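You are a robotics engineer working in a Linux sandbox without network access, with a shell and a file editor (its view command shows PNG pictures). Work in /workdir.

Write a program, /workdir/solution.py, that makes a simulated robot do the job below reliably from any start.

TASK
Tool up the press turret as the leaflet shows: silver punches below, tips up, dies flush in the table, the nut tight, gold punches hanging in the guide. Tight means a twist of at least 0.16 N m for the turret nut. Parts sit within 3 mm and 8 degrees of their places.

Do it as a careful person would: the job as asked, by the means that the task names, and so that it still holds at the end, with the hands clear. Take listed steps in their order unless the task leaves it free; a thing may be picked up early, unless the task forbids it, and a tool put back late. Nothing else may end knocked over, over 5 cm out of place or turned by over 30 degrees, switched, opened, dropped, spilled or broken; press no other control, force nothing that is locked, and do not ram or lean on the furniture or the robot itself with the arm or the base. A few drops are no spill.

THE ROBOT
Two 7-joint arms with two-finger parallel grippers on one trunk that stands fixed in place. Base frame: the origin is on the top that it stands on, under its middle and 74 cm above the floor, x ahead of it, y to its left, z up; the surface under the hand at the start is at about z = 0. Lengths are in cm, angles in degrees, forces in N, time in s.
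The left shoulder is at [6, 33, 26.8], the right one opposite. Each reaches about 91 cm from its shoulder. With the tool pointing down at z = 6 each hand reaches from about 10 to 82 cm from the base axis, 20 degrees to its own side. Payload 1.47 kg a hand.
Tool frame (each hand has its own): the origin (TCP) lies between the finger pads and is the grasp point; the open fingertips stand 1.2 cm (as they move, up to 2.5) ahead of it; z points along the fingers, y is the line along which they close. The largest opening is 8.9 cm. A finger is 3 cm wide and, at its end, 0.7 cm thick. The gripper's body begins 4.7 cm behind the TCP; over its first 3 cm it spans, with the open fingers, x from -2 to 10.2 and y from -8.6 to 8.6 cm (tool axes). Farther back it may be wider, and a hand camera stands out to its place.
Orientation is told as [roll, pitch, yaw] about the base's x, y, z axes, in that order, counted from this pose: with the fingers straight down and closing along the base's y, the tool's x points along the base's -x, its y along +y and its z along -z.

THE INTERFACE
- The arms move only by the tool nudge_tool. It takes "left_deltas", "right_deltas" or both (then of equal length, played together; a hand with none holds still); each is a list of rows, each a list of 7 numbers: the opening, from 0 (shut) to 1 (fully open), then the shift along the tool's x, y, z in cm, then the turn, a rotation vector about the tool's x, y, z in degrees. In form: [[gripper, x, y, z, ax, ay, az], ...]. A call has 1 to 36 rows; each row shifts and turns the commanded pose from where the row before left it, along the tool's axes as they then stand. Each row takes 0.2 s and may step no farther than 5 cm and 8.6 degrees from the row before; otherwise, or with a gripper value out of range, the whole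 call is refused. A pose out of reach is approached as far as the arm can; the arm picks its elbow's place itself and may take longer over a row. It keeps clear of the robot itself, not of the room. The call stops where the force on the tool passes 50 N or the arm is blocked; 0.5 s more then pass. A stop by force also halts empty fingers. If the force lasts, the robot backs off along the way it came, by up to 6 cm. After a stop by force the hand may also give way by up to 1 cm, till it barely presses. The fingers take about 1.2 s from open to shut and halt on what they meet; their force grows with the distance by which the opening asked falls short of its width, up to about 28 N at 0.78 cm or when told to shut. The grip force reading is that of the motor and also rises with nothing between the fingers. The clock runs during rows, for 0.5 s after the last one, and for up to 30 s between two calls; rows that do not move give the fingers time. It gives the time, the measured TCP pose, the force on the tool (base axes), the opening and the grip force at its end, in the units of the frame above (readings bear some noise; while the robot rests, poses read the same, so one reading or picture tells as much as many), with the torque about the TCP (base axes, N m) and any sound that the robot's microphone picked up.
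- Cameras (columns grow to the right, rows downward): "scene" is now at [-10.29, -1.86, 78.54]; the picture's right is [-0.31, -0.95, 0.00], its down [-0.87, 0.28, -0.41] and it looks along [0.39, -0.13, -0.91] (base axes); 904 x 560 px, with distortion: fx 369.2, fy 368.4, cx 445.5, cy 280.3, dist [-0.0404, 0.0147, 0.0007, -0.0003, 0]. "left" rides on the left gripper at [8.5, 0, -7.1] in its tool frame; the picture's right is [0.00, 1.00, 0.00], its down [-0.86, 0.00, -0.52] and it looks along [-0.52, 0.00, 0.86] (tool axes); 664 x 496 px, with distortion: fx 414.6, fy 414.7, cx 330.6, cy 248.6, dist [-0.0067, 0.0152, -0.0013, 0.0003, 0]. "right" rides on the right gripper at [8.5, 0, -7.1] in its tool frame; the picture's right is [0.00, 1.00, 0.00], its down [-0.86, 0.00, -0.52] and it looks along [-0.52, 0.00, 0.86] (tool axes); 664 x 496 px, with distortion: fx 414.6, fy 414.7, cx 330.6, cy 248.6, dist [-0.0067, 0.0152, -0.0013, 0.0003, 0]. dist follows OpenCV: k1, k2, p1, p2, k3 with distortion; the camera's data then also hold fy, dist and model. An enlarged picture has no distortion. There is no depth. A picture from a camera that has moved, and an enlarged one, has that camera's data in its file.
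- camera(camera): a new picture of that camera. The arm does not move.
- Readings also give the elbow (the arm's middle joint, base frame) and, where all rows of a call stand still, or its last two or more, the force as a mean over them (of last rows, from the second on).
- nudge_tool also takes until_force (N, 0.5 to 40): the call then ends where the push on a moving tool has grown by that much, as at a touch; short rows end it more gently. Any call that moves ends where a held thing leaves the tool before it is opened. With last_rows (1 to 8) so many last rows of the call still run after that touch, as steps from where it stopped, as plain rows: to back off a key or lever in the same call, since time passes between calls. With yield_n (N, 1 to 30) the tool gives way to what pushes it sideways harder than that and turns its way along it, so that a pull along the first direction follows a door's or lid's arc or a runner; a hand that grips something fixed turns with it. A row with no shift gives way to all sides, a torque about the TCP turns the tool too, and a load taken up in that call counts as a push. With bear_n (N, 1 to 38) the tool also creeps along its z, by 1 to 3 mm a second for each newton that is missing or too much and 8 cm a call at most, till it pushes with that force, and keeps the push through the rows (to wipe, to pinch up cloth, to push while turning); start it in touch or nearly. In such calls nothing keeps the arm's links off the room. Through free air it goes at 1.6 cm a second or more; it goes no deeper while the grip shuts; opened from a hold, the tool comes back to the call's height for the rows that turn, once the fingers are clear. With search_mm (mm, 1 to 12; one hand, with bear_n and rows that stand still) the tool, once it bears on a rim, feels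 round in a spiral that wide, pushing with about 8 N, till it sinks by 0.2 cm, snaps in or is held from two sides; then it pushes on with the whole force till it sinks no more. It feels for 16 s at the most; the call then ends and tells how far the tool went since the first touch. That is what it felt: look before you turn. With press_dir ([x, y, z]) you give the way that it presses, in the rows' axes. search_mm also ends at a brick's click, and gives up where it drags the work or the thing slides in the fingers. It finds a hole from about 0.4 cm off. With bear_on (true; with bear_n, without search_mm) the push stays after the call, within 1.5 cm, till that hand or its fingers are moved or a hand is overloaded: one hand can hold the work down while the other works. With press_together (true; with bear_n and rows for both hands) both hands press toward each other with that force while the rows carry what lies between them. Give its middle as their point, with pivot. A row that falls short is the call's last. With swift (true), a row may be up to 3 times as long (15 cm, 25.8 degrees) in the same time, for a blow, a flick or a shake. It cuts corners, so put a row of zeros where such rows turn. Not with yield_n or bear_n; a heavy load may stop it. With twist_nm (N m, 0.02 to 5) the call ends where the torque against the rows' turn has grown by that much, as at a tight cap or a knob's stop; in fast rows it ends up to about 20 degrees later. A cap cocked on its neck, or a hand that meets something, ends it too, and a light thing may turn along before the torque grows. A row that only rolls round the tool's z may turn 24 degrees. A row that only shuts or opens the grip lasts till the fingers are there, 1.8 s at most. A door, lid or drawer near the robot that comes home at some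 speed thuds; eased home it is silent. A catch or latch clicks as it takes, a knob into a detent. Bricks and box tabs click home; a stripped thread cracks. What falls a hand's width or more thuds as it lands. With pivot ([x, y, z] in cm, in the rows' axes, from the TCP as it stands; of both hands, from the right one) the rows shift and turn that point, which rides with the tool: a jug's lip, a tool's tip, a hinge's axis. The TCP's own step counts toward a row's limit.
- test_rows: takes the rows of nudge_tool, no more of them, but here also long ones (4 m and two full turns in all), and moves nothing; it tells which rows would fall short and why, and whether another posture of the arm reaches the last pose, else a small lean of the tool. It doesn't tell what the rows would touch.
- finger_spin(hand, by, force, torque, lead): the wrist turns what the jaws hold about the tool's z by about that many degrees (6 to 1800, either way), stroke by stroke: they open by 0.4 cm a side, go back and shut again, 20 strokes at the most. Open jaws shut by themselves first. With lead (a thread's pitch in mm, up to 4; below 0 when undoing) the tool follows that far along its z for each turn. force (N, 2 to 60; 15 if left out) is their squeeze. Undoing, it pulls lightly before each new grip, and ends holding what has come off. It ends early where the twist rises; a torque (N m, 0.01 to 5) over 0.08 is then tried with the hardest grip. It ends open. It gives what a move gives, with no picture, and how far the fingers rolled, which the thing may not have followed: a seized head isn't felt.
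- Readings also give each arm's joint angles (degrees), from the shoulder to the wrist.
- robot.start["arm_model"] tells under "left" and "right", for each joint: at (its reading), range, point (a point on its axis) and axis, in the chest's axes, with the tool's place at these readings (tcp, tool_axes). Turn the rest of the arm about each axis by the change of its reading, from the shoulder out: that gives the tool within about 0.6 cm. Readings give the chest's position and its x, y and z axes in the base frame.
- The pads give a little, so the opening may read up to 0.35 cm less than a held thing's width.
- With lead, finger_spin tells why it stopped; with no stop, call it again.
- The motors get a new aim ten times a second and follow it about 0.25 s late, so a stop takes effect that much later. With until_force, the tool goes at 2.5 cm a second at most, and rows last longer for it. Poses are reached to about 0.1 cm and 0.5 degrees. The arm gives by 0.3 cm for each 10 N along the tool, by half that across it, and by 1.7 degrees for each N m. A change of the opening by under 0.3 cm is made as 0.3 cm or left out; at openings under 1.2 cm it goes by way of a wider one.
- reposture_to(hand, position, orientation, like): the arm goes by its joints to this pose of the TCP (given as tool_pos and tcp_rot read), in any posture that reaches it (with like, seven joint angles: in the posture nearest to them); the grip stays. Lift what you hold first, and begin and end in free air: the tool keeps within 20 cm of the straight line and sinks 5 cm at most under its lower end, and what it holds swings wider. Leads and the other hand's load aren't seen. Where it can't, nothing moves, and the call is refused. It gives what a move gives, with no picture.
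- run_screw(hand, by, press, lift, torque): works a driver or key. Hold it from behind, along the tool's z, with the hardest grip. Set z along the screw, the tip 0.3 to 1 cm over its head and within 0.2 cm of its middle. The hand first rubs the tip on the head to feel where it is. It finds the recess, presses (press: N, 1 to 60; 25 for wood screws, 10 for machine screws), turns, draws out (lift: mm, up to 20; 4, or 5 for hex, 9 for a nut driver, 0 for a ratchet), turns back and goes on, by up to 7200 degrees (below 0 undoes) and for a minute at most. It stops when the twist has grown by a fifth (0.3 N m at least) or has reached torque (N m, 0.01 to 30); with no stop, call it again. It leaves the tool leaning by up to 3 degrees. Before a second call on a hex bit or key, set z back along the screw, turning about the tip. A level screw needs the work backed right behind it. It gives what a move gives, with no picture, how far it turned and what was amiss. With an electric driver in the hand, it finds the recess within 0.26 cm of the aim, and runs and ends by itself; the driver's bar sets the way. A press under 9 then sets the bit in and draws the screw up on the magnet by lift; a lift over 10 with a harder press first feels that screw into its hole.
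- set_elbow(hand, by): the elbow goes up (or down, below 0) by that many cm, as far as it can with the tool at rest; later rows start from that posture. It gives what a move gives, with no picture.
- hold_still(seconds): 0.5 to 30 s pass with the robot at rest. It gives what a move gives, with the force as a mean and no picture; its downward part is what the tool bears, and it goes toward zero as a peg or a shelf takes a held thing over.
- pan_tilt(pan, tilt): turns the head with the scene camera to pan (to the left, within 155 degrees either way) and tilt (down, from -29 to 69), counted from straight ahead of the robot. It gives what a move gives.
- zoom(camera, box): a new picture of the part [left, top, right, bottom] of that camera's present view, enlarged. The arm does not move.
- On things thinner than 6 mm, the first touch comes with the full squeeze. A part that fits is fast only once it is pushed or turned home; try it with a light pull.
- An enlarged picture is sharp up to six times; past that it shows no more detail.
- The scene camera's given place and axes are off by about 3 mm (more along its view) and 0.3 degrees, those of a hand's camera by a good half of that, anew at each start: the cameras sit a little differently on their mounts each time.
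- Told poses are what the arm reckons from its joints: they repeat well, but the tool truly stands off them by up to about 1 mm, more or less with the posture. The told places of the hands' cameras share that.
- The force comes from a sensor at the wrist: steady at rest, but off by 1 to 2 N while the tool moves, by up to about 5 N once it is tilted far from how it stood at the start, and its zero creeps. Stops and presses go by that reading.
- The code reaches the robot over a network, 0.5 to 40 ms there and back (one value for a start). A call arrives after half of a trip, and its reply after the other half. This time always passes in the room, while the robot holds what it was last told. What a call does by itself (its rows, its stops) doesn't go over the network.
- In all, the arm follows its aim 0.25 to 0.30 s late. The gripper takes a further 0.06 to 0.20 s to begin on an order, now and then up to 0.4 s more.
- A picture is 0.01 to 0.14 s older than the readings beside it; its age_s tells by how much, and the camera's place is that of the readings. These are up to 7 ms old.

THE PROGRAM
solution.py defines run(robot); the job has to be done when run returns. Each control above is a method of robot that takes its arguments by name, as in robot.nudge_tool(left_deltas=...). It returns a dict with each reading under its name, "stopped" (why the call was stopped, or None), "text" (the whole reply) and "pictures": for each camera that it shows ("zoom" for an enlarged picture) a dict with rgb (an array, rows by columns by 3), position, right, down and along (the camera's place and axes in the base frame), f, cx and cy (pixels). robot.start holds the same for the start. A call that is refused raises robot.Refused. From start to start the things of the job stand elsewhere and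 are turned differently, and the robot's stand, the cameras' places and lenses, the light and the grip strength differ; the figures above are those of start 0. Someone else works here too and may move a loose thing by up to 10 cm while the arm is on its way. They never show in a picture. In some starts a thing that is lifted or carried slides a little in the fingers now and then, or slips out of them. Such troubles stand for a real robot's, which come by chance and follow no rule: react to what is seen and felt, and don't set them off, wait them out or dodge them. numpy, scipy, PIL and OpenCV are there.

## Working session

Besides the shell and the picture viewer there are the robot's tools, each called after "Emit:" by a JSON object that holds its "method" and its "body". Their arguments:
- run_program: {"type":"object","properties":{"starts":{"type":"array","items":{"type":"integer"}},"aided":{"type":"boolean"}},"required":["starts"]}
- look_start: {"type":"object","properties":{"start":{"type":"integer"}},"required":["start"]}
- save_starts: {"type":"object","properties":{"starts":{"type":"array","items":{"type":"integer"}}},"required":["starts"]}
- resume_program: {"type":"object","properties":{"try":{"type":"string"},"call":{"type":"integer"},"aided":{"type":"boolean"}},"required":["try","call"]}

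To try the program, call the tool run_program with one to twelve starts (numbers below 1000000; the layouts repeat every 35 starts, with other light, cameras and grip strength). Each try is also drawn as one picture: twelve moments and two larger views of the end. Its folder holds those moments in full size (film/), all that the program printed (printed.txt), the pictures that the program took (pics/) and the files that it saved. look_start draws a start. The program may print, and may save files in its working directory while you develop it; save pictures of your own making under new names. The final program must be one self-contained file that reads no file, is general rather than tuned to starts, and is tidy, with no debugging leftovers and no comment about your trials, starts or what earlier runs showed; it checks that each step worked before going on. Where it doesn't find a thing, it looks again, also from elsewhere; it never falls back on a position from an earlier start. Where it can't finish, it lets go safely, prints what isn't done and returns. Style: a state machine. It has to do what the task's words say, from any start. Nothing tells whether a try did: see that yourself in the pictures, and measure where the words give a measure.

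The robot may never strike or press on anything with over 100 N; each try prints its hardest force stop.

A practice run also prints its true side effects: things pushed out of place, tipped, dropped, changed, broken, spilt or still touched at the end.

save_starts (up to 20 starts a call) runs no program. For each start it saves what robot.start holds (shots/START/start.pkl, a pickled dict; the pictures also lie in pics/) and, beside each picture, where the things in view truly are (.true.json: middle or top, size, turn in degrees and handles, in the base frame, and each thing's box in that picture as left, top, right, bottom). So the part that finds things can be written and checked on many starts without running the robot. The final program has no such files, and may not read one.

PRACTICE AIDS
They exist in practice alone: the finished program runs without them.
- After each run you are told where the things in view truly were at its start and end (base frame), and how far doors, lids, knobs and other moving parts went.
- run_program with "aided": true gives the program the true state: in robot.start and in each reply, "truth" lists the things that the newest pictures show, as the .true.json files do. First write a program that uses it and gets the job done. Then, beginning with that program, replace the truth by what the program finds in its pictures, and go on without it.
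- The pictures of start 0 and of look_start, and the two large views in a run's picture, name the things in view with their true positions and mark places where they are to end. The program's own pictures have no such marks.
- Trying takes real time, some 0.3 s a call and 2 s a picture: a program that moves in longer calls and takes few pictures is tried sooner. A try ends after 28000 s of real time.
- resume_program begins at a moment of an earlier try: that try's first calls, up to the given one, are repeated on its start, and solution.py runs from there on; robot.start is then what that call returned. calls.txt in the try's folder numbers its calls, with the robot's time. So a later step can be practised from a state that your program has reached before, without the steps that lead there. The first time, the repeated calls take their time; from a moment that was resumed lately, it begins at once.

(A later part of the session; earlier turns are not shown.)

```bash
cd /workdir && cat src/p3_vision.py
```

```text
# ---------------------------------------------------------------------------------------------------------------------
# Pictures, and the fitting of shapes to their edges
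# ---------------------------------------------------------------------------------------------------------------------

CHANCE = 0.5


def sample(image, uv):
    """The image's values at an array of pixels (rows by columns by 2); zero outside it."""
    uv = np.ascontiguousarray(uv, np.float32)
    return np.concatenate([cv2.remap(image, uv[row:row + 30000], None, cv2.INTER_LINEAR) for row in range(0, len(uv), 30000)])


def warmth(colours, against=2):
    """How far red outweighs blue, or the other given channel."""
    red, other = (colours[..., channel].astype(np.float32) + 12 for channel in (0, against))
    return (red - other) / (red + other)


class Camera:
    """One camera.  `fix` corrects its mount, and `offset` the place that its arm reckons with."""

    def __init__(self, name, picture):
        self.name = name
        self.size = np.array(picture["rgb"].shape[1::-1])
        self.f, self.centre = picture["f"], np.array([picture["cx"], picture["cy"]])
        self.fix, self.offset = np.eye(4), np.zeros(3)


def told_pose(picture):
    pose = shift(picture["position"])
    u, _, vt = np.linalg.svd(np.array([picture["right"], picture["down"], picture["along"]]).T)
    pose[:3, :3] = u @ vt
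    return pose


class View:
    """An enlarged picture and its edges.  Edge directions are kept as doubled angles, so that they have no sign."""

    def __init__(self, camera, picture, boxes=()):
        self.camera, self.rgb, self.told = camera, picture["rgb"], told_pose(picture)
        self.f, self.centre = picture["f"], np.array([picture["cx"], picture["cy"]])
        self.size = np.array(self.rgb.shape[1::-1])
        smooth = cv2.GaussianBlur(np.sqrt(self.rgb.astype(np.float32) + 12) * 24, (0, 0), 1.1)
        gx, gy = (cv2.Sobel(smooth, cv2.CV_32F, dx, 1 - dx, scale=0.125) for dx in (1, 0))
        doubled = cv2.GaussianBlur(np.dstack([(gx * gx - gy * gy).mean(axis=2), 2 * (gx * gy).mean(axis=2)]), (0, 0), 0.9)
        self.steepness = np.sqrt(np.hypot(doubled[..., 0], doubled[..., 1])) + 1e-6
        self.direction = doubled / self.steepness[..., None] ** 2
        self.faint = max(0.7, 2.5 * float(np.percentile(self.steepness[::4, ::4], 35)))
        self.depth = self._depth_of(boxes)
        self.fields = {}

    @property
    def pose(self):
        return shift(self.camera.offset) @ self.told @ self.camera.fix

    def _depth_of(self, boxes):
        """A coarse depth picture of the boxes [(pose, low corner, high corner)] that stand in the camera's way."""
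        u, v = np.meshgrid(np.arange(0, self.size[0], 4), np.arange(0, self.size[1], 4))
        rays = np.dstack([(u - self.centre[0]) / self.f, (v - self.centre[1]) / self.f, np.ones(u.shape)])
        depth = np.full(u.shape, 1e3, np.float32)
        for pose, low, high in boxes:
            eye = inverse(pose) @ self.pose
            slopes = rays @ eye[:3, :3].T + 1e-9
            a, b = (low - eye[:3, 3]) / slopes, (high - eye[:3, 3]) / slopes
            near, far = np.minimum(a, b).max(axis=2), np.maximum(a, b).min(axis=2)
            depth = np.where((near < far) & (near > 0), np.minimum(depth, near), depth).astype(np.float32)
        return depth

    def pixels(self, points):
        local = place(inverse(self.pose), points)
        depth = np.maximum(local[..., 2], 0.1)
        return self.f * local[..., :2] / depth[..., None] + self.centre, depth

    def shows(self, uv, depth):
        inside = np.all((uv > 4) & (uv < self.size - 5), axis=-1)
        cell = np.clip(uv / 4 + 0.5, 0, np.array(self.depth.shape[::-1]) - 1).astype(int)
        return inside & (depth < self.depth[cell[..., 1], cell[..., 0]] + 0.1)

    def on_level(self, uv, z):
        """Where the rays through these pixels meet the level z."""
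        rays = np.c_[(np.atleast_2d(uv) - self.centre) / self.f, np.ones(len(np.atleast_2d(uv)))] @ self.pose[:3, :3].T
        return self.pose[:3, 3] + rays * ((z - self.pose[2, 3]) / np.minimum(rays[:, 2:], -1e-3))

    def strength(self, steepness):
        return steepness ** 4 / (steepness ** 4 + self.faint ** 4)

    def thinned(self):
        half = 0.5 * np.arctan2(self.direction[..., 1], self.direction[..., 0])
        across = np.dstack([np.cos(half), np.sin(half)])
        uv = np.dstack(np.meshgrid(np.arange(self.size[0]), np.arange(self.size[1])))
        crest = (self.steepness >= sample(self.steepness, uv + across)) & (self.steepness > sample(self.steepness, uv - across))
        return self.direction * (crest * self.strength(self.steepness))[..., None]

    def field(self, blur):
        """For each of 12 directions, one below the other: how far an edge within `blur` pixels outdoes the others there."""
        reach = max(1, round(blur))
        if reach not in self.fields:
            disc = cv2.getStructuringElement(cv2.MORPH_ELLIPSE, (2 * reach + 1,) * 2)
            strength = np.hypot(self.thinned[..., 0], self.thinned[..., 1])
            near = np.array([cv2.dilate(np.clip((self.thinned @ towards(30 * k)[:2].astype(np.float32) - 0.5 * strength) / 0.4,
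                                                0, strength), disc) for k in range(12)])
            self.fields = {reach: cv2.GaussianBlur(np.vstack(near - CHANCE * near.mean(axis=0)), (0, 0), 0.4 * reach)}
        return self.fields[reach]

    def looks(self):
        """For each pixel of a picture of the floor: how rich in edges its surroundings are, and their warmest and coldest hue."""
        scale = self.f / self.pose[2, 3]
        plain = np.hypot(self.thinned[..., 0], self.thinned[..., 1]) * np.clip(self.steepness / self.faint / 2 - 1, 0, 1)
        hue = warmth(cv2.GaussianBlur(self.rgb, (0, 0), 0.08 * scale))
        return np.dstack([cv2.GaussianBlur(plain, (0, 0), scale) * scale, cv2.dilate(hue, np.ones((int(scale),) * 2)),
                          cv2.erode(hue, np.ones((int(0.55 * scale),) * 2))]).astype(np.float32)

    def drawn(self, shape, pose, spacing):
        """The shape's edges as seen from here: points (base frame), their pixels, depths and normals in the picture."""
        points, tangents = shape.edges(place(inverse(pose), self.pose[:3, 3]), spacing)
        points = place(pose, points)
        uv, depth = self.pixels(points)
        along = self.pixels(points + 0.01 * tangents @ pose[:3, :3].T)[0] - uv
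        normals = along[:, ::-1] * (1, -1) / (np.linalg.norm(along, axis=1, keepdims=True) + 1e-12)
        return points, uv, depth, normals

    def nearest_edges(self, uv, normals, reach):
        """For each pixel, the offset along its normal of the likeliest edge within reach, and how sure that is."""
        count = int(min(24, math.ceil(2.5 * reach + 1)))
        step = (2.5 * reach + 1) / count
        offsets = step * np.arange(-count, count + 1)
        probes = uv[:, None] + normals[:, None] * offsets[:, None]
        steep = sample(self.steepness, probes)
        parallel = np.einsum("nkc,nc->nk", sample(self.direction, probes), doubled_angle(normals))
        before, here, after = steep[:, :-2], steep[:, 1:-1], steep[:, 2:]
        sure = ((here >= before) & (here > after)) * self.strength(here) * np.clip((parallel[:, 1:-1] - 0.5) / 0.35, 0, 1)
        crest = offsets[1:-1] + step * np.clip(0.5 * (before - after) / np.minimum(before - 2 * here + after, -1e-6), -1, 1)
        sure = sure * np.exp(-0.5 * (crest / reach) ** 2)
        best = np.arange(len(uv)), sure.argmax(axis=1)
        return crest[best], sure[best]


def doubled_angle(normals):
    return np.c_[normals[:, 0] ** 2 - normals[:, 1] ** 2, 2 * normals[:, 0] * normals[:, 1]]


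def sweep(shape, pose, offsets, views, blur, patch=1e3):
    """How well the shape, moved from the pose by each of the offsets, lies on the edges of the views (0 to 1).

    It is drawn anew for each square patch of offsets.  Views from one place count as one, and the poorest place is left
    out, as something may stand in its way.
    """
    places, patches = {}, np.round(offsets[:, :2] / patch) @ (1000, 1)
    for view in views:
        uv, depth = view.pixels(place(pose, shape.length / 2 * Z) + offsets)
        margin = 0.6 * max(shape.length, 2 * shape.radius) * view.f / depth[:, None]
        in_view = np.flatnonzero(np.all((uv > -margin) & (uv < view.size + margin), axis=1) & (depth > 3))
        to_camera = inverse(view.pose)
        for number in np.unique(patches[in_view]):
            near = in_view[patches[in_view] == number]
            middle = offsets[near].mean(axis=0)
            points, _, _, normals = view.drawn(shape, shift(middle) @ pose, max(shape.spacing, min(0.6, 3 * blur)))
            if not len(points):
                continue
            local = (place(to_camera, points) + ((offsets[near] - middle) @ to_camera[:3, :3].T)[:, None]).astype(np.float32)
            uv = local[..., :2] * (np.float32(view.f) / np.maximum(local[..., 2:], 0.1)) + view.centre.astype(np.float32)
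            shown = view.shows(uv, local[..., 2])
            uv[..., 1] += view.size[1] * (np.round(np.arctan2(normals[:, 1], normals[:, 0]) * 12 / np.pi) % 12).astype(np.float32)
            votes = sample(view.field(blur * view.f / np.median(depth[in_view])), uv)
            total = places.setdefault(tuple(np.round(view.told[:3, 3] / 2)), np.zeros((2, len(offsets))))
            total[:, near] += np.array([(votes * shown).sum(axis=1), shown.sum(axis=1)]) / len(points)
    if not places:
        return np.zeros(len(offsets))
    votes, shares = np.array(list(places.values())).transpose(1, 0, 2)
    scores = -np.sort(-np.where(shares > 0.5, votes / np.maximum(shares, 0.8), -1), axis=0)
    counts = (shares > 0.5).sum(axis=0)
    kept = np.arange(len(scores))[:, None] < np.where(counts > 2, counts - 1, counts)
    return (scores * kept).sum(axis=0) / (kept.sum(axis=0) + 0.25)


@dataclass
class Fit:
    pose: np.ndarray
    score: float                                        # the share of the shape's edges that were found
    core: float                                         # the same for the edges near its axis: a tip's or a bore's


def fit(shape, pose, views, slack, reaches=(0.12, 0.08, 0.05, 0.03, 0.02, 0.02), prior=None, cameras=()):
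    """Moves the shape onto the edges of the views, looking for them ever nearer by.

    `slack` tells how far it may be off the prior pose along and about the prior's axes.  The mounts of the given
    cameras are corrected along with it.
    """
    prior = pose if prior is None else prior
    slack = np.array(slack, float)
    if shape.round:
        slack[5] = 0.01
    spread = np.concatenate([slack] + [[0.2, 0.2, 0.5, 0.2, 0.2, 0.2]] * len(cameras))
    for reach in reaches:
        errors = [inverse(prior) @ pose] + [camera.fix for camera in cameras]
        information = np.diag(spread ** -2.0)
        pull = -np.concatenate([np.r_[error[:3, 3], turn_of(error)] for error in errors]) / spread ** 2
        found, drawn = np.zeros((2, 2))
        for view in views:
            points, uv, depth, normals = view.drawn(shape, pose, shape.spacing)
            shown = view.shows(uv, depth)
            if shown.sum() < 6:
                continue
            points, uv, depth, normals = points[shown], uv[shown], depth[shown], normals[shown]
            pixel = depth / view.f
            offsets, sure = view.nearest_edges(uv, normals, max(1.0, reach / np.median(pixel)))
            core = np.linalg.norm(place(inverse(pose), points)[:, :2], axis=1) < 0.62
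            found += sure.sum(), sure[core].sum()
            drawn += len(sure), core.sum()
            across = np.c_[normals, -np.sum(normals * (uv - view.centre), axis=1) / view.f] @ view.pose[:3, :3].T
            rows = np.zeros((len(points), len(spread)))
            movers = [(0, placed(prior, pose[:3, 3]), 1.0)]
            if view.camera in cameras:
                movers.append((6 + 6 * cameras.index(view.camera), view.pose, -1.0))
            for column, frame, sign in movers:
                rows[:, column:column + 3] = sign * across @ frame[:3, :3]
                rows[:, column + 3:column + 6] = sign * np.radians(np.cross(points - frame[:3, 3], across)) @ frame[:3, :3]
            weights = sure / (0.03 ** 2 + (1.5 * pixel) ** 2)
            information += rows.T @ (rows * weights[:, None])
            pull += rows.T @ (weights * offsets * pixel)
        step = np.linalg.solve(information, pull)
        axes = prior[:3, :3]
        pose = placed(turn(axes @ step[3:6]) @ pose, pose[:3, 3] + axes @ step[:3])
        for k, camera in enumerate(cameras, 1):
            camera.fix = camera.fix @ shift(step[6 * k:6 * k + 3]) @ turn(step[6 * k + 3:6 * k + 6])
    return Fit(pose, *(found / np.maximum(drawn, (20, 10))))


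def grid(half_x, half_y, step, half_z=0.0):
    axes = [np.arange(-round(half / step), round(half / step) + 1) * step for half in (half_x, half_y, half_z)]
    return np.stack(np.meshgrid(*axes, indexing="ij"), axis=-1).reshape(-1, 3)


def snap(shape, poses, views, offsets, blur):
    """That one of the poses, moved by that one of the offsets, which suits the views best."""
    scores = np.array([sweep(shape, pose, offsets, views, blur) for pose in poses])
    which, where = np.unravel_index(scores.argmax(), scores.shape)
    return shift(offsets[where]) @ poses[which]
```

```bash
cd /workdir && cat src/p4_arm.py src/p5_room.py src/p6_hand.py
```

```text
# ---------------------------------------------------------------------------------------------------------------------
# The arm and the gripper
# ---------------------------------------------------------------------------------------------------------------------

FULL_OPENING = 8.9


def fingertip(opening):
    """How far the fingertips stand ahead of the TCP: the fingers swing on links."""
    return 2.52 - 5.5 + math.sqrt(5.5 ** 2 - ((opening - 1.9) / 2) ** 2)


def finger_boxes(opening):
    tip, inner = fingertip(opening), opening / 2
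    boxes = []
    for half_x, y0, y1, back, front in ((1.5, 0, 0.75, 5.0, 0), (1.05, 0.75, 1.4, 4.3, 1.15), (1.45, 0, 1.8, 6.5, 4.1),
                                        (0.7, 1.8, 3.0, 6.5, 5.0), (0.7, 1.0, 5.1, 9.5, 6.3)):
        boxes.append((np.array([-half_x, inner + y0, tip - back]), np.array([half_x, inner + y1, tip - front])))
        boxes.append((np.array([-half_x, -inner - y1, tip - back]), np.array([half_x, -inner - y0, tip - front])))
    return boxes


BODY_BOXES = [((-2.1, -5.1, -7.6), (2.4, 5.1, -4.7)), ((-3.0, -5.1, -11.0), (3.0, 5.1, -7.6)),
              ((-3.8, -5.1, -18.0), (3.8, 5.3, -11.0)), ((-6.0, -3.0, -12.5), (-3.0, 3.0, -8.1)),
              ((3.0, -0.8, -12.5), (8.0, 0.8, -8.8)), ((7.4, -1.8, -10.4), (10.3, 1.8, -6.4))]
CORNER_SIGNS = np.array(list(itertools.product((-1, 1), repeat=3)))
LINK_RADIUS = 6.0
WRIST = 22.0                                            # from the TCP back to the wrist


@functools.lru_cache(maxsize=64)
def hand_boxes(opening):
    """The middles, half sizes and corners of boxes that cover the gripper, in the tool's frame."""
    low, high = np.array(finger_boxes(opening) + BODY_BOXES, np.float32).transpose(1, 0, 2)
    middles, halves = (low + high) / 2, (high - low) / 2
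    return middles, halves, (middles[:, None] + halves[:, None] * CORNER_SIGNS).reshape(-1, 3)


class Arm:
    """The kinematics of one arm."""

    def __init__(self, model, chest):
        self.zero, self.limits = np.array(model["at"]), np.array(model["range"])
        self.points, self.axes = place(chest, model["point"]), np.array(model["axis"]) @ chest[:3, :3].T
        self.tool = shift(model["tcp"])
        self.tool[:3, :3] = Rotation.from_matrix(np.array(model["tool_axes"]).T).as_matrix()
        self.tool = chest @ self.tool
        self.shoulder = self.points[0]

    def forward(self, joints):
        """The tool's pose, and a point and the axis of each joint."""
        pose, points, axes = np.eye(4), np.empty((7, 3)), np.empty((7, 3))
        for k, degrees in enumerate(joints - self.zero):
            points[k], axes[k] = place(pose, self.points[k]), pose[:3, :3] @ self.axes[k]
            link = turn(self.axes[k], degrees)
            link[:3, 3] = self.points[k] - link[:3, :3] @ self.points[k]
            pose = pose @ link
        return pose @ self.tool, points, axes

    def solve(self, goal, joints, rounds=25):
        """The joint angles nearest to the given ones that put the tool at the goal, or None."""
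        for _ in range(rounds):
            pose, points, axes = self.forward(joints)
            error = np.r_[goal[:3, 3] - pose[:3, 3], 25 * cv2.Rodrigues(goal[:3, :3] @ pose[:3, :3].T)[0].ravel()]
            if np.abs(error).max() < 0.15:
                return joints
            jacobian = np.c_[np.cross(axes, pose[:3, 3] - points), 25 * axes].T
            step = np.degrees(jacobian.T @ np.linalg.solve(jacobian @ jacobian.T + 4 * np.eye(6), error))
            joints = np.clip(joints + step / max(1, np.abs(step).max() / 25), *self.limits.T)
        return None

    def posture(self, goal):
        """The elbow-up posture for the goal, or None where it is out of reach."""
        bearing = heading(goal[:3, 3] - WRIST * goal[:3, 2] - self.shoulder)
        joints = np.array([bearing * np.sign(self.axes[0, 2]), 0, 0, 100, 0, 80, 0.0])
        pose, _, axes = self.forward(joints)
        spin = np.dot(turn_of(aligned(goal, pose[:3, 2]) @ inverse(pose)), axes[6])
        for last in (spin, spin - math.copysign(360, spin)):
            joints[6] = np.clip(last, *self.limits[6])
            solved = self.solve(goal, joints)
            if solved is not None or abs(spin) < 130:
                return solved
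        return None

    def strain(self, joints):
        """Zero for an easy posture; 1 and more close to a joint's limit, at full stretch or with a straight wrist."""
        room = np.minimum(joints - self.limits[:, 0], self.limits[:, 1] - joints)
        room[3] = min(room[3] + 4, joints[3] - 26)
        room[4] = min(room[4], 100 - abs(joints[4]))
        room[5] = min(room[5], joints[5] - 4)
        return float(np.sum(np.maximum(0, (26 - room) / 18) ** 2))

    def balls(self, joints):
        """The middles of balls, of LINK_RADIUS, that cover the wrist and the forearm."""
        pose, points, _ = self.forward(joints)
        heel = pose[:3, 3] - 23 * pose[:3, 2]
        return np.array([pose[:3, 3] - 19 * pose[:3, 2], heel, (heel + points[4]) / 2,
                         *(points[4] + t * (points[3] - points[4]) for t in (0, 0.2, 0.4, 0.7, 1))])


# ---------------------------------------------------------------------------------------------------------------------
# What stands where, and how near the robot comes to it
# ---------------------------------------------------------------------------------------------------------------------

@dataclass(eq=False)
class Thing:
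    shape: Shape
    pose: np.ndarray
    margin: float = 0.1                                 # by how much it may stand off that pose

    @property
    def middle(self):
        return place(self.pose, self.shape.length / 2 * Z)

    def gap(self, points):
        return self.shape.gap(place(inverse(self.pose), points))


class Room:
    def __init__(self, shoulders):
        self.robot_parts = [Thing(PEDESTAL, shift(x, y, 0), 0.8) for x, y, _ in shoulders] + [Thing(MAST, np.eye(4), 0.8)]
        self.mat = self.hub = self.leaflet = None
        self.loose, self.fitted, self.heaps = [], [], []

    def holders(self):
        return [Thing(shape, self.mat.pose @ at) for shape, at in HOLDERS]

    def beyond_mat(self, points):
        """How far the points are outside the mat, seen from above; below zero they are over it."""
        return (np.abs(place(inverse(self.mat.pose), points)[..., :2]) - MAT_HALF).max(axis=-1)

    def floor(self, points):
        return np.where(self.beyond_mat(points) < 0, MAT_TOP, 0.0)

    def height_over_floor(self, shape, pose):
        points = place(pose, shape.skin)
        return float(np.min(points[:, 2] - self.floor(points)))

    def obstacles(self, without=(), robot=True):
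        things = [self.hub, self.leaflet, *self.holders(), *self.heaps, *self.loose, *self.fitted]
        things += self.robot_parts if robot else []
        return Obstacles([thing for thing in things if thing is not None and thing not in without])

    def fingers_over_floor(self, tool, opening):
        """The least height of the gripper over the mat or the bench, while it shuts from this opening."""
        corners = place(tool, np.vstack([hand_boxes(round(width, 1))[2] for width in (opening, min(opening, 2.0))]))
        height = np.min(corners[:, 2] - np.where(self.beyond_mat(corners) < 0.15, MAT_TOP, 0.0))
        if corners[:, 2].min() < MAT_TOP + 0.3:
            height = min(height, Obstacles([self.mat]).to_gripper(tool, opening) + self.mat.margin)
        return float(height)


class Obstacles:
    """Things as a cloud of points.  All distances to it are cut off at FAR."""
    FAR = 3.0

    def __init__(self, things):
        self.points = np.vstack([place(thing.pose, thing.shape.skin) for thing in things]).astype(np.float32)
        self.margins = np.concatenate([np.full(len(thing.shape.skin), thing.margin, np.float32) for thing in things])

    def near(self, pose, low, high):
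        local = (self.points - pose[:3, 3].astype(np.float32)) @ pose[:3, :3].astype(np.float32)
        inside = np.all((local > np.subtract(low, self.FAR)) & (local < np.add(high, self.FAR)), axis=1)
        return local[inside], self.margins[inside]

    def to_gripper(self, tool, opening):
        middles, halves, corners = hand_boxes(round(opening, 1))
        points, margins = self.near(tool, corners.min(axis=0), corners.max(axis=0))
        outside = np.maximum(np.abs(points[:, None] - middles) - halves, 0)
        return float(np.min(np.sqrt(np.einsum("nkc,nkc->nk", outside, outside).min(axis=1)) - margins, initial=self.FAR))

    def to_part(self, shape, pose):
        points, margins = self.near(pose, (-shape.radius, -shape.radius, 0), (shape.radius, shape.radius, shape.length))
        return float(np.min(shape.gap(points) - margins, initial=self.FAR))

    def to_links(self, balls):
        high = self.points[:, 2] > balls[:, 2].min() - LINK_RADIUS - self.FAR
        gaps = np.linalg.norm(self.points[high, None] - balls.astype(np.float32), axis=2).min(axis=1) - self.margins[high]
        return float(np.min(gaps - LINK_RADIUS, initial=self.FAR))


# ---------------------------------------------------------------------------------------------------------------------
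# Moving a hand and taking pictures
# ---------------------------------------------------------------------------------------------------------------------

class Setback(Exception):
    """A step did not work out."""


class NoWay(Setback):
    """The arm cannot get to a pose; it has not moved."""


def tool_pose(position, yaw, tilt=0.0):
    """The fingers down, and the camera looking towards the yaw; the tilt lifts the camera's side of the hand."""
    return shift(position) @ turn(Z, yaw) @ DOWN @ turn(Y, tilt)


def attitude(tool):
    """The tool's yaw, and the rotation vector that leans it from there."""
    plumb = aligned(tool, -Z)
    return heading(-plumb[:3, 0]), turn_of(tool @ inverse(plumb))


def enlarged(robot, camera, box, boxes=()):
    box = np.clip(np.ravel(box), 0, np.tile(camera.size, 2))
    return View(camera, robot.zoom(camera=camera.name, box=[float(edge) for edge in box])["pictures"]["zoom"], boxes)


def box_around(camera, pose, points, most=6.0):
    """The box round these points in the picture of a camera at this pose, for an enlargement of `most` at the most."""
    local = place(inverse(pose), points)
    uv = np.clip(camera.f * local[:, :2] / np.maximum(local[:, 2:], 1.0) + camera.centre, 0, camera.size)
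    half = camera.size / 2 * max(1 / most, *(np.ptp(uv, axis=0) / camera.size))
    middle = np.clip((uv.min(axis=0) + uv.max(axis=0)) / 2, half, camera.size - half)
    return [middle - half, middle + half]


def surroundings(shape, pose, margin, top=None):
    """Points that enclose the shape, or its part below `top`, with a margin."""
    return place(pose, np.vstack([circle(0, 0, shape.radius + margin, z, 1.0)[0]
                                  for z in (-margin, (shape.length if top is None else top) + margin)]))


class Hand:
    """One arm with its gripper and camera.  Every move is reckoned from the measured pose."""

    def __init__(self, robot, side):
        start = robot.start
        chest = shift(start["chest position"])
        chest[:3, :3] = Rotation.from_matrix(np.array(start["chest axes"]).T).as_matrix()
        self.robot, self.side, self.sign = robot, side, 1 if side == "left" else -1
        self.arm = Arm(start["arm_model"][side], chest)
        self.camera = Camera(side, start["pictures"][side])
        self.note(start)
        self.mount = inverse(self.pose) @ told_pose(start["pictures"][side])
        self.opening = FULL_OPENING
        self.parking = tool_pose(self.arm.shoulder + (17, 27 * self.sign, 12), 180 + 58 * self.sign)

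    def note(self, reply):
        def read(name):
            return np.array(reply[f"{self.side}_{name}"], float)
        self.pose = shift(read("tool_pos") + self.camera.offset)
        self.pose[:3, :3] = Rotation.from_euler("xyz", read("tcp_rot"), degrees=True).as_matrix() @ DOWN[:3, :3]
        self.joints, self.force, self.torque = read("joint angles"), read("contact_force"), read("ft_torque")
        self.width, self.stopped = float(read("width")), reply["stopped"]
        return reply

    def rows(self, poses, pace, swing=8.4, start=None):
        """Rows through the poses, of at most `pace` cm and `swing` degrees each."""
        rows, here = [], self.pose if start is None else start
        for pose in poses:
            step, spin = pose[:3, 3] - here[:3, 3], turn_of(inverse(here) @ pose)
            count = max(1, math.ceil(np.linalg.norm(step) / pace), math.ceil(np.linalg.norm(spin) / swing))
            for _ in range(count):
                rows.append([self.opening / FULL_OPENING, *(here[:3, :3].T @ step / count), *(spin / count)])
                here = shift(step / count) @ here @ turn(spin / count)
        return [[float(number) for number in row] for row in rows]

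    def still(self, count):
        return [[self.opening / FULL_OPENING] + [0.0] * 6] * count

    def play(self, rows, **options):
        for first in range(0, len(rows), 36):
            reply = self.note(self.robot.nudge_tool(**{f"{self.side}_deltas": rows[first:first + 36]}, **options))
            if self.stopped or "out of reach" in reply["text"]:
                break
        return reply

    def reaches(self, poses):
        """Whether the robot itself finds that the arm can go through the poses."""
        rows = self.rows(poses[::-1][::math.ceil(len(poses) / 36)][::-1], math.inf, math.inf)
        return "fall short" not in self.robot.test_rows(**{f"{self.side}_deltas": rows})["text"]

    def move(self, *poses, pace=4.5, rest=1):
        """Goes through the poses in free air."""
        self.play(self.rows(poses, pace) + self.still(rest))
        self.confirm(poses[-1])

    def confirm(self, pose):
        error = inverse(pose) @ self.pose
        if self.stopped or np.linalg.norm(error[:3, 3]) > 1.0 or np.linalg.norm(turn_of(error)) > 3:
            raise Setback(f"the {self.side} hand did not get through: {self.stopped or 'it fell short'}")

    def reposture(self, pose):
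        """Goes to the pose by the joints, into the elbow-up posture."""
        angles = Rotation.from_matrix(pose[:3, :3] @ DOWN[:3, :3].T).as_euler("xyz", degrees=True)
        self.note(self.robot.reposture_to(hand=self.side, position=pose[:3, 3].tolist(), orientation=angles.tolist(),
                                          like=self.arm.posture(pose).tolist()))
        self.confirm(pose)

    def settle(self, pose, point):
        """Goes to the pose, and corrects for the joints' friction till this point of the tool is level with its aim."""
        for _ in range(4):
            self.move(pose, pace=1.0)
            if flat_distance(place(pose, point), place(self.pose, point)) < 0.03:
                break

    def feel(self, pose, force, pace=0.3):
        """Goes towards the pose until the push has grown by the force; tells whether it touched something."""
        self.play(self.rows([pose], pace), until_force=force)
        return bool(self.stopped)

    def grip(self, opening):
        self.opening = float(np.clip(opening, 0, FULL_OPENING))
        self.play(self.still(1))

    def look(self, points, most=6.0):
        """An enlarged picture of the points."""
        return self.picture(box_around(self.camera, self.pose @ self.mount, points, most))

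    def picture(self, box):
        return enlarged(self.robot, self.camera, box, [(self.pose, *box) for box in finger_boxes(self.width)[:6]])

    def sweep_to(self, goal, joints):
        """Poses from here to the goal, on a straight line but for a bend round the shoulder; the wrist does not wind up."""
        ends = []
        for pose, angles in ((self.pose, self.joints), (goal, joints)):
            yaw, leaning = attitude(pose)
            wrist = pose[:3, 3] - WRIST * pose[:3, 2] - self.arm.shoulder
            winding = 180 + self.sign * angles[6]
            ends.append(np.r_[wrist, leaning, winding + wrap(yaw - heading(wrist) - winding)])
        change = ends[1] - ends[0]
        turning = abs(change[6] + wrap(heading(ends[1]) - heading(ends[0]))) + np.linalg.norm(change[3:6])
        nearest = min(25.0, *(math.hypot(*end[:2]) for end in ends))
        poses = []
        for t in np.linspace(0, 1, 2 + int(max(np.linalg.norm(change[:3]) / 3.8, turning / 7.5))):
            between = ends[0] + t * change
            between[:2] *= max(1, nearest / math.hypot(*between[:2]))
            axes = turn(between[3:6]) @ tool_pose(np.zeros(3), heading(between) + between[6])
            poses.append(placed(axes, self.arm.shoulder + between[:3] + WRIST * axes[:3, 2]))
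        return poses
```

```bash
cd /workdir && cat src/p7_rig.py src/p8_find.py
```

```text
# ---------------------------------------------------------------------------------------------------------------------
# The two hands in the room.  One works while the other waits at its side
# ---------------------------------------------------------------------------------------------------------------------

TRAVEL_ROOM = 1.6


def raised(pose, by):
    return shift(0, 0, by) @ pose


def crowding(gap):
    """How unwelcome a gap is: not at all from 1.5 cm on, and beyond measure under 2 mm."""
    return math.inf if gap < 0.2 else max(0.0, 1.5 - gap) ** 2 / (gap + 0.1)


def easiest(options):
    """Those of the options (effort, ...) that can be done, the easiest first."""
    return sorted((option for option in options if option[0] < 25), key=lambda option: option[0])


class Rig:
    def __init__(self, robot):
        self.robot = robot
        self.hands = [Hand(robot, side) for side in ("left", "right")]
        self.scene = Camera("scene", robot.start["pictures"]["scene"])
        self.room = Room([hand.arm.shoulder for hand in self.hands])
        self.working = None

    def unfold(self):
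        """Takes both hands up and aside, whatever their postures."""
        for hand in self.hands:
            hand.play(hand.rows([placed(hand.pose, (*hand.pose[:2, 3], hand.parking[2, 3]))], 4.5))
        for hand in sorted(self.hands, key=lambda hand: flat_distance(hand.pose[:3, 3], hand.parking[:3, 3])):
            hand.reposture(hand.parking)

    def use(self, hand):
        if self.working not in (None, hand):
            self.travel(self.working, self.working.parking)
        self.working = hand

    def route(self, hand, goal, load=None):
        """Straight up, across as low as things allow, and straight down: three lists of poses.

        The load is a thing with its pose in the tool's frame.
        """
        joints = hand.arm.posture(goal)
        if joints is None:
            raise NoWay(f"the {hand.side} hand cannot reach that far")
        across = hand.sweep_to(goal, joints)
        obstacles = self.room.obstacles(robot=False)
        opening = hand.width if load else max(hand.width, hand.opening)

        def clear(tool):
            room = obstacles.to_gripper(tool, opening), obstacles.to_links(tool[None, :3, 3] - WRIST * tool[:3, 2])
            if load:
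                room += obstacles.to_part(load.shape, tool @ load.pose), load.shape.lowest(tool @ load.pose) - MAT_TOP
            return min(*room, place(tool, hand_boxes(2.0)[2])[:, 2].min() - MAT_TOP) > TRAVEL_ROOM

        heights = []
        for pose in across:
            heights.append(pose[2, 3] + next((lift for lift in range(40) if clear(raised(pose, lift))), 0))
        heights = np.array([max(heights[max(0, k - 1):k + 2]) for k in range(len(heights))])
        heights = np.minimum(np.maximum.accumulate(heights), np.maximum.accumulate(heights[::-1])[::-1])
        across = [raised(pose, height - pose[2, 3]) for pose, height in zip(across, heights)]
        return across[:1], across[1:], [goal]

    def travel(self, hand, goal, load=None, onward=()):
        """Takes the hand to the goal, provided that the arm can go on from there through the onward poses."""
        self.use(hand)
        up, across, down = self.route(hand, goal, load)
        if not hand.reaches([*up, *across, *down, *onward]):
            raise NoWay(f"the {hand.side} arm finds no way")
        rows = []
        for poses, start, pace in ((up, hand.pose, 3.0), (across, up[0], 4.9), (down, across[-1], 3.0)):
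            if len(poses) > 1 or np.abs(poses[0] - start).max() > 0.01:
                rows += hand.rows(poses, pace, start=start) + hand.still(1)
        hand.play(rows + hand.still(1))
        hand.confirm(goal)

    def effort(self, hand, pose, obstacles):
        """How unwelcome the arm's posture is for this pose of the tool."""
        joints = hand.arm.posture(pose)
        if joints is None:
            return math.inf
        balls = hand.arm.balls(joints)
        room = min(obstacles.to_links(balls), balls[:, 2].min() - LINK_RADIUS - MAT_TOP)
        return hand.arm.strain(joints) + crowding(room - 0.5) + np.abs(joints - hand.joints).max() / 600

    def aim(self, point, yaws, slope, distance):
        """Brings a hand's camera to look at the point, at this slope from the vertical and towards one of the yaws."""
        mount, obstacles, options = self.hands[0].mount, self.room.obstacles(), []
        for hand, yaw in itertools.product(self.hands, yaws):
            pose = tool_pose(np.zeros(3), yaw, angle_between(mount[:3, 2], Z) - slope)
            pose = placed(pose, point - place(pose @ mount, distance * Z))
            effort = self.effort(hand, pose, obstacles) + crowding(obstacles.to_gripper(pose, FULL_OPENING) - 1.5)
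            options.append((effort + 0.5 * (hand is not self.working), hand, pose))
        for _, hand, pose in easiest(options)[:6]:
            hand.opening = FULL_OPENING
            with contextlib.suppress(NoWay):
                self.travel(hand, pose)
                return hand
        return None

    def look_down(self, point):
        """Pictures from straight above the point, which together fill a hand camera's view."""
        hand = self.aim(point, range(0, 360, 30), 0, 41)
        corners = itertools.product((0, 0.48), repeat=2) if hand else ()
        return [hand.picture(hand.camera.size * np.array([corner, np.add(corner, 0.52)])) for corner in corners]

    def look_round(self, point, radius, slope=18, distance=36):
        """Close pictures of what is within the radius of the point, from three sides."""
        views = []
        for side in (0, 120, 240):
            hand = self.aim(point, range(side - 40, side + 41, 20), slope, distance)
            if hand:
                views.append(hand.look(point + radius * np.vstack([np.eye(3), -np.eye(3)])))
        return views


# ---------------------------------------------------------------------------------------------------------------------
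# Finding the fixtures and the parts
# ---------------------------------------------------------------------------------------------------------------------

WARM_PARTS = (UPPER, NUT, GUIDE)


def find_fixtures(rig, pan):
    """Finds the mat, the hub on it and the leaflet behind it with the scene camera."""
    rig.robot.pan_tilt(pan=pan, tilt=58)
    views = [enlarged(rig.robot, rig.scene, rig.scene.size * np.array([(0.18, 0.14), (0.82, 0.78)]))]
    pose = snap(MAT, [shift(35, 0, MAT_TOP) @ turn(Z, yaw) for yaw in range(-12, 13, 3)], views, grid(15, 40, 0.8), 0.6)
    mat = fit(MAT, pose, views, (2, 2, 0.01, 0.01, 0.01, 3), reaches=(0.8, 0.6, 0.4, 0.3, 0.2, 0.15))
    pose = snap(LEAFLET, [shift(-MAT_TOP * Z) @ mat.pose @ shift(MAT_HALF[0] + 8, 0, 0) @ turn(Z, yaw)
                          for yaw in range(-12, 13, 2)], views, grid(9, 16, 0.6), 0.4)
    leaflet = fit(LEAFLET, pose, views, (1, 1, 0.01, 0.01, 0.01, 2), reaches=(0.5, 0.3, 0.2, 0.15))
    middle = place(mat.pose, [(x, y, z) for x in (-13, 13) for y in (-16, 16) for z in (0, 5)])
    views = [enlarged(rig.robot, rig.scene, box_around(rig.scene, views[0].told, middle))]
    pose = snap(HUB, [mat.pose @ turn(Z, yaw) for yaw in range(-90, -18, 9)], views, grid(10, 12, 0.25), 0.18)
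    hub = fit(HUB, pose, views, (0.5, 0.5, 0.1, 0.1, 0.1, 6), reaches=(0.25, 0.15, 0.1, 0.08))
    if min(mat.score, hub.score, leaflet.score) < 0.15:
        raise Setback("the mat, the hub and the leaflet are not all in sight")
    room = rig.room
    room.mat, room.leaflet = Thing(MAT, mat.pose), Thing(LEAFLET, leaflet.pose, 1.0)
    room.hub = Thing(HUB, placed(aligned(hub.pose, Z), (*hub.pose[:2, 3], MAT_TOP)), 0.0)


def calibrate(rig, hand, first):
    """Corrects the hand's camera by the hub, seen all round from two heights.  The first hand tells where the hub is."""
    hub, views = rig.room.hub, []
    bearing = heading(hub.pose[:3, 3] - hand.arm.shoulder)
    for height, winding in ((37, 180), (37, 295), (24.5, 295), (24.5, 180), (24.5, 65), (37, 65)):
        rig.travel(hand, tool_pose(hub.pose[:3, 3] + height * Z, bearing + winding))
        views.append(hand.look(surroundings(HUB, hub.pose, 0.9, top=5)))
    pose = snap(HUB, [hub.pose], views, grid(1.2, 1.2, 0.15), 0.2)
    seen = fit(HUB, pose, views, (0.5, 0.5, 0.001, 0.2, 0.2, 3), cameras=[hand.camera],
               reaches=(0.4, 0.3, 0.3, 0.2, 0.2, 0.15, 0.1, 0.07, 0.05, 0.03, 0.02, 0.02))
    if seen.score < 0.3:
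        hand.camera.fix = np.eye(4)
        raise Setback(f"the {hand.side} camera does not make out the hub")
    if first:
        hub.pose = aligned(seen.pose, Z)
    else:
        hand.camera.offset = hub.pose[:3, 3] - seen.pose[:3, 3]
        hand.pose = shift(hand.camera.offset) @ hand.pose


def survey(rig, attempt):
    """Pictures of the whole work area from above; each attempt takes them from other places."""
    room, side = rig.room, (-1) ** attempt
    stops = [(1.5 - side * (7.5 + 2 * min(attempt, 3)) * (-1) ** k, y + 3 * (attempt % 3), 0)
             for k, y in enumerate((33, 20, 7, -7, -20, -34))]
    if rig.working and rig.working.pose[1, 3] < room.mat.pose[1, 3]:
        stops.reverse()
    groups = [group for group in (rig.look_down(place(room.mat.pose, stop)) for stop in stops) if group]
    if len(groups) < 3:
        raise Setback("the hands do not get over the mat")
    views = register(room, groups)
    room.leaflet.pose = fit(LEAFLET, room.leaflet.pose, views, (0.7, 0.7, 0.01, 0.01, 0.01, 1), reaches=(0.6, 0.4, 0.2, 0.1)).pose
    places = floor_places(room, 2.5)
    places = places[room.beyond_mat(places) > 3]
    room.heaps = [Thing(HEAP, shift(spot), 1.5) for spot in places[looks_at(views, places + 3 * Z)[1] < blue_of(room, views)]]
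    return views


def register(room, groups):
    """Fits the mat, and corrects the place of each group of views by it: an arm's reckoning varies with its posture."""
    views = [view for group in groups for view in group]
    for group in groups:
        camera = copy.copy(group[0].camera)
        camera.fix, camera.offset = np.eye(4), np.zeros(3)
        for view in group:
            view.told, view.camera = view.pose, camera
    room.mat.pose = fit(MAT, room.mat.pose, views, (1, 1, 0.001, 0.001, 0.001, 1), reaches=(0.8, 0.5, 0.3, 0.2)).pose
    fit(MAT, room.mat.pose, views, [0.001] * 6, reaches=(0.2, 0.1, 0.07, 0.05), cameras=[group[0].camera for group in groups])
    return views


def resting(shape, tilt, yaw):
    """The shape leaning by the tilt towards the yaw, with its middle over the origin and its lowest point at z = 0."""
    pose = turn(Z, yaw) @ turn(Y, tilt) @ shift(0, 0, -shape.length / 2)
    return raised(pose, -shape.lowest(pose))


def ways_to_rest(shape, upright):
    """Groups of poses in which a part may be found: upright, or else in any other way."""
    if not shape.round:
        tilt, yaws = (0, [0]) if upright else (9, range(0, 360, 90))
        return [[resting(shape, tilt, yaw) @ turn(Z, spin) for yaw in yaws for spin in range(0, 72, 12)]]
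    leanings = {0: 360} if upright else {LOWER: {92: 10, 180: 360}, UPPER: {88: 10, 180: 360}, DIE: {28: 45, 90: 20},
                                         NUT: {25: 45, 90: 20, 155: 45, 180: 360}}[shape]
    return [[resting(shape, tilt, yaw) for yaw in range(0, 360, step)] for tilt, step in leanings.items()]


def showing(views, point, margin):
    """Those of the views that hold the point or come within the margin of it."""
    def near(view):
        uv, depth = view.pixels(point)
        return np.all(np.abs(uv - view.size / 2) < view.size / 2 + margin * view.f / depth)
    return [view for view in views if near(view)]


def looks_at(views, points):
    """The median of what the views that show the points tell of their looks."""
    looks = np.full((len(views), len(points), 3), np.nan, np.float32)
    for view, told in zip(views, looks):
        uv, depth = view.pixels(points)
        shown = view.shows(uv, depth)
        told[shown] = sample(view.looks, uv[:, None])[shown, 0]
    return np.sort(looks, axis=0)[np.isfinite(looks[..., 0]).sum(axis=0) // 2 % len(views), np.arange(len(points))].T


def blue_of(room, views):
    """The hue below which a place is as blue as the mat."""
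    return np.nanmedian(looks_at(views, place(room.mat.pose, grid(*(MAT_HALF - 2), 2.0)))[2]) + 0.1


def floor_places(room, step):
    places = place(room.mat.pose, grid(*(MAT_HALF + (20, 22)), step))
    places[:, 2] = room.floor(places)
    return places


def likely_places(room, views, shape, height, step, upright):
    """The free places on the floor over which, at this height, the views show something of the part's colour."""
    places = floor_places(room, step)
    busy, warmest, coldest = looks_at(views, places + height * Z)
    steely = (coldest > blue_of(room, views)) | (upright & (room.beyond_mat(places) < 2))
    places = places[(busy > 0.35) & (warmest > 0.1 if shape in WARM_PARTS else steely)]
    behind = place(inverse(room.leaflet.pose), places)
    places = places[(behind[:, 0] < 0) | (np.abs(behind[:, 1]) > 22 + 0.5 * behind[:, 0])]
    for thing in (room.hub, *room.loose, *room.holders(), *room.robot_parts):
        places = places[thing.gap(places + 0.4 * Z) > min(0.7 * shape.radius, 0.35 * height) * (shape is not UPPER)]
    edge = places[np.abs(room.beyond_mat(places)) < 2.5] * (1, 1, 0) + MAT_TOP / 2 * Z
    held = [holder.pose[:3, 3] for holder in room.holders() if (holder.shape, shape) in ((RING, LOWER), (TUBE, UPPER))]
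    return np.vstack([places, edge, *(held if upright else ())])


def has_its_colour(thing, views):
    shape, colours = thing.shape, [np.zeros((0, 3))]
    inside = np.vstack([circle(0, 0, 0.6 * np.interp(z, shape.heights, shape.radii), z, 1.0)[0]
                        for z in np.linspace(0.3, shape.length - 0.3, 8)]) if shape.round else circle(0, 0, 2.1, 2.0, 0.5)[0]
    for view in views:
        uv, depth = view.pixels(place(thing.pose, inside))
        colours.append(sample(view.rgb, uv[:, None])[view.shows(uv, depth), 0])
    colours = np.vstack(colours)
    return len(colours) > 0 and (np.percentile(warmth(colours), 75) > 0.12) == (shape in WARM_PARTS) and (
        np.median(warmth(colours, against=1)) > 0.17) == (shape is GUIDE)


def likeness(shape, seen):
    """A steel part must show its tip or its bore as well, as the holders have rims like its own."""
    return math.sqrt(seen.score * min(seen.core, 1.3 * seen.score)) if shape in (LOWER, DIE) else seen.score


def sightings(shape, poses, places, views, count, sharpness):
    """(likeness, thing) for the likeliest among these poses and places of a part."""
    if not len(places):
        return
    scores = np.array([sweep(shape, pose, places, views, 0.15 if shape.round else 0.22, 8 if len(poses) == 1 else 16)
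                       for pose in poses])
    for _ in range(count):
        which, where = np.unravel_index(scores.argmax(), scores.shape)
        alike = np.array([angle_between(pose[:3, 2], poses[which][:3, 2]) < 40 for pose in poses])
        scores[alike[:, None] & (np.linalg.norm(places[:, :2] - places[where, :2], axis=1) < 1.2)] = -1
        thing, tilting = Thing(shape, shift(places[where]) @ poses[which], 0.15), 1 if len(poses) == 1 else 8
        seen = fit(shape, thing.pose, showing(views, thing.middle, 4), (0.3, 0.3, 0.3, tilting, tilting, 6),
                   reaches=(0.2, 0.15, 0.1, 0.08, sharpness, sharpness))
        thing.pose = seen.pose
        if has_its_colour(thing, views):
            yield likeness(shape, seen), thing


def overlap(one, other):
    heart = one.shape.skin[::3] * (0.6, 0.6, 0.9) + 0.05 * one.shape.length * Z
    return bool(np.any(other.gap(place(one.pose, heart)) == 0))


def can_be(room, thing):
    """Whether the thing rests on the floor, in a place that no other thing takes."""
    return -0.35 < room.height_over_floor(thing.shape, thing.pose) < 0.9 and not any(
        overlap(thing, other) or overlap(other, thing) for other in (room.hub, *room.loose))


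def examine(rig, point, shapes):
    """Looks closely at what is round the point; gives the part of one of these shapes that is there, if any."""
    room, views, found = rig.room, rig.look_round(point, 6.0), []
    places = point * (1, 1, 0) + grid(2.4, 2.4, 0.3)
    places = np.vstack([places + height * Z for height in (0, MAT_TOP / 2, MAT_TOP)])
    for shape in shapes if len(views) > 1 else ():
        for poses in ways_to_rest(shape, True) + ways_to_rest(shape, False):
            found += sightings(shape, poses, places, views, 3 if len(poses) > 1 else 1, 0.07)
    score, thing = max((seen for seen in found if can_be(room, seen[1])), key=lambda seen: seen[0], default=(0, None))
    return thing if score > 0.42 else None


def spot_parts(rig, views, wanted):
    """Adds to the room's loose things till they are as many as wanted {shape: count}, or no more are to be seen."""
    room = rig.room

    def missing():
        return collections.Counter(wanted) - collections.Counter(thing.shape for thing in room.loose)

    for upright, sure, doubtful in ((True, 0.44, 0.36), (False, math.inf, 0.2)):
        found, examined = [], []
        for shape, count in missing().items():
            for poses in ways_to_rest(shape, upright):
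                height = 1.8 * Thing(shape, poses[0]).middle[2] if shape.round else 2.5
                places = likely_places(room, views, shape, height, 0.3 if shape.round else 0.45, upright)
                found += sightings(shape, poses, places, views, count + (6 if shape.round else 1), 0.05)
        for score, thing in sorted(found, key=lambda seen: -seen[0]):
            if thing.shape not in missing() or any(overlap(thing, other) for other in room.loose):
                continue
            if score > sure and can_be(room, thing):
                room.loose.append(thing)
            elif score > doubtful and len(examined) < 8 and all(flat_distance(thing.middle, point) > 2 for point in examined):
                examined.append(thing.middle)
                room.loose += filter(None, [examine(rig, thing.middle, missing())])
    return missing()
```

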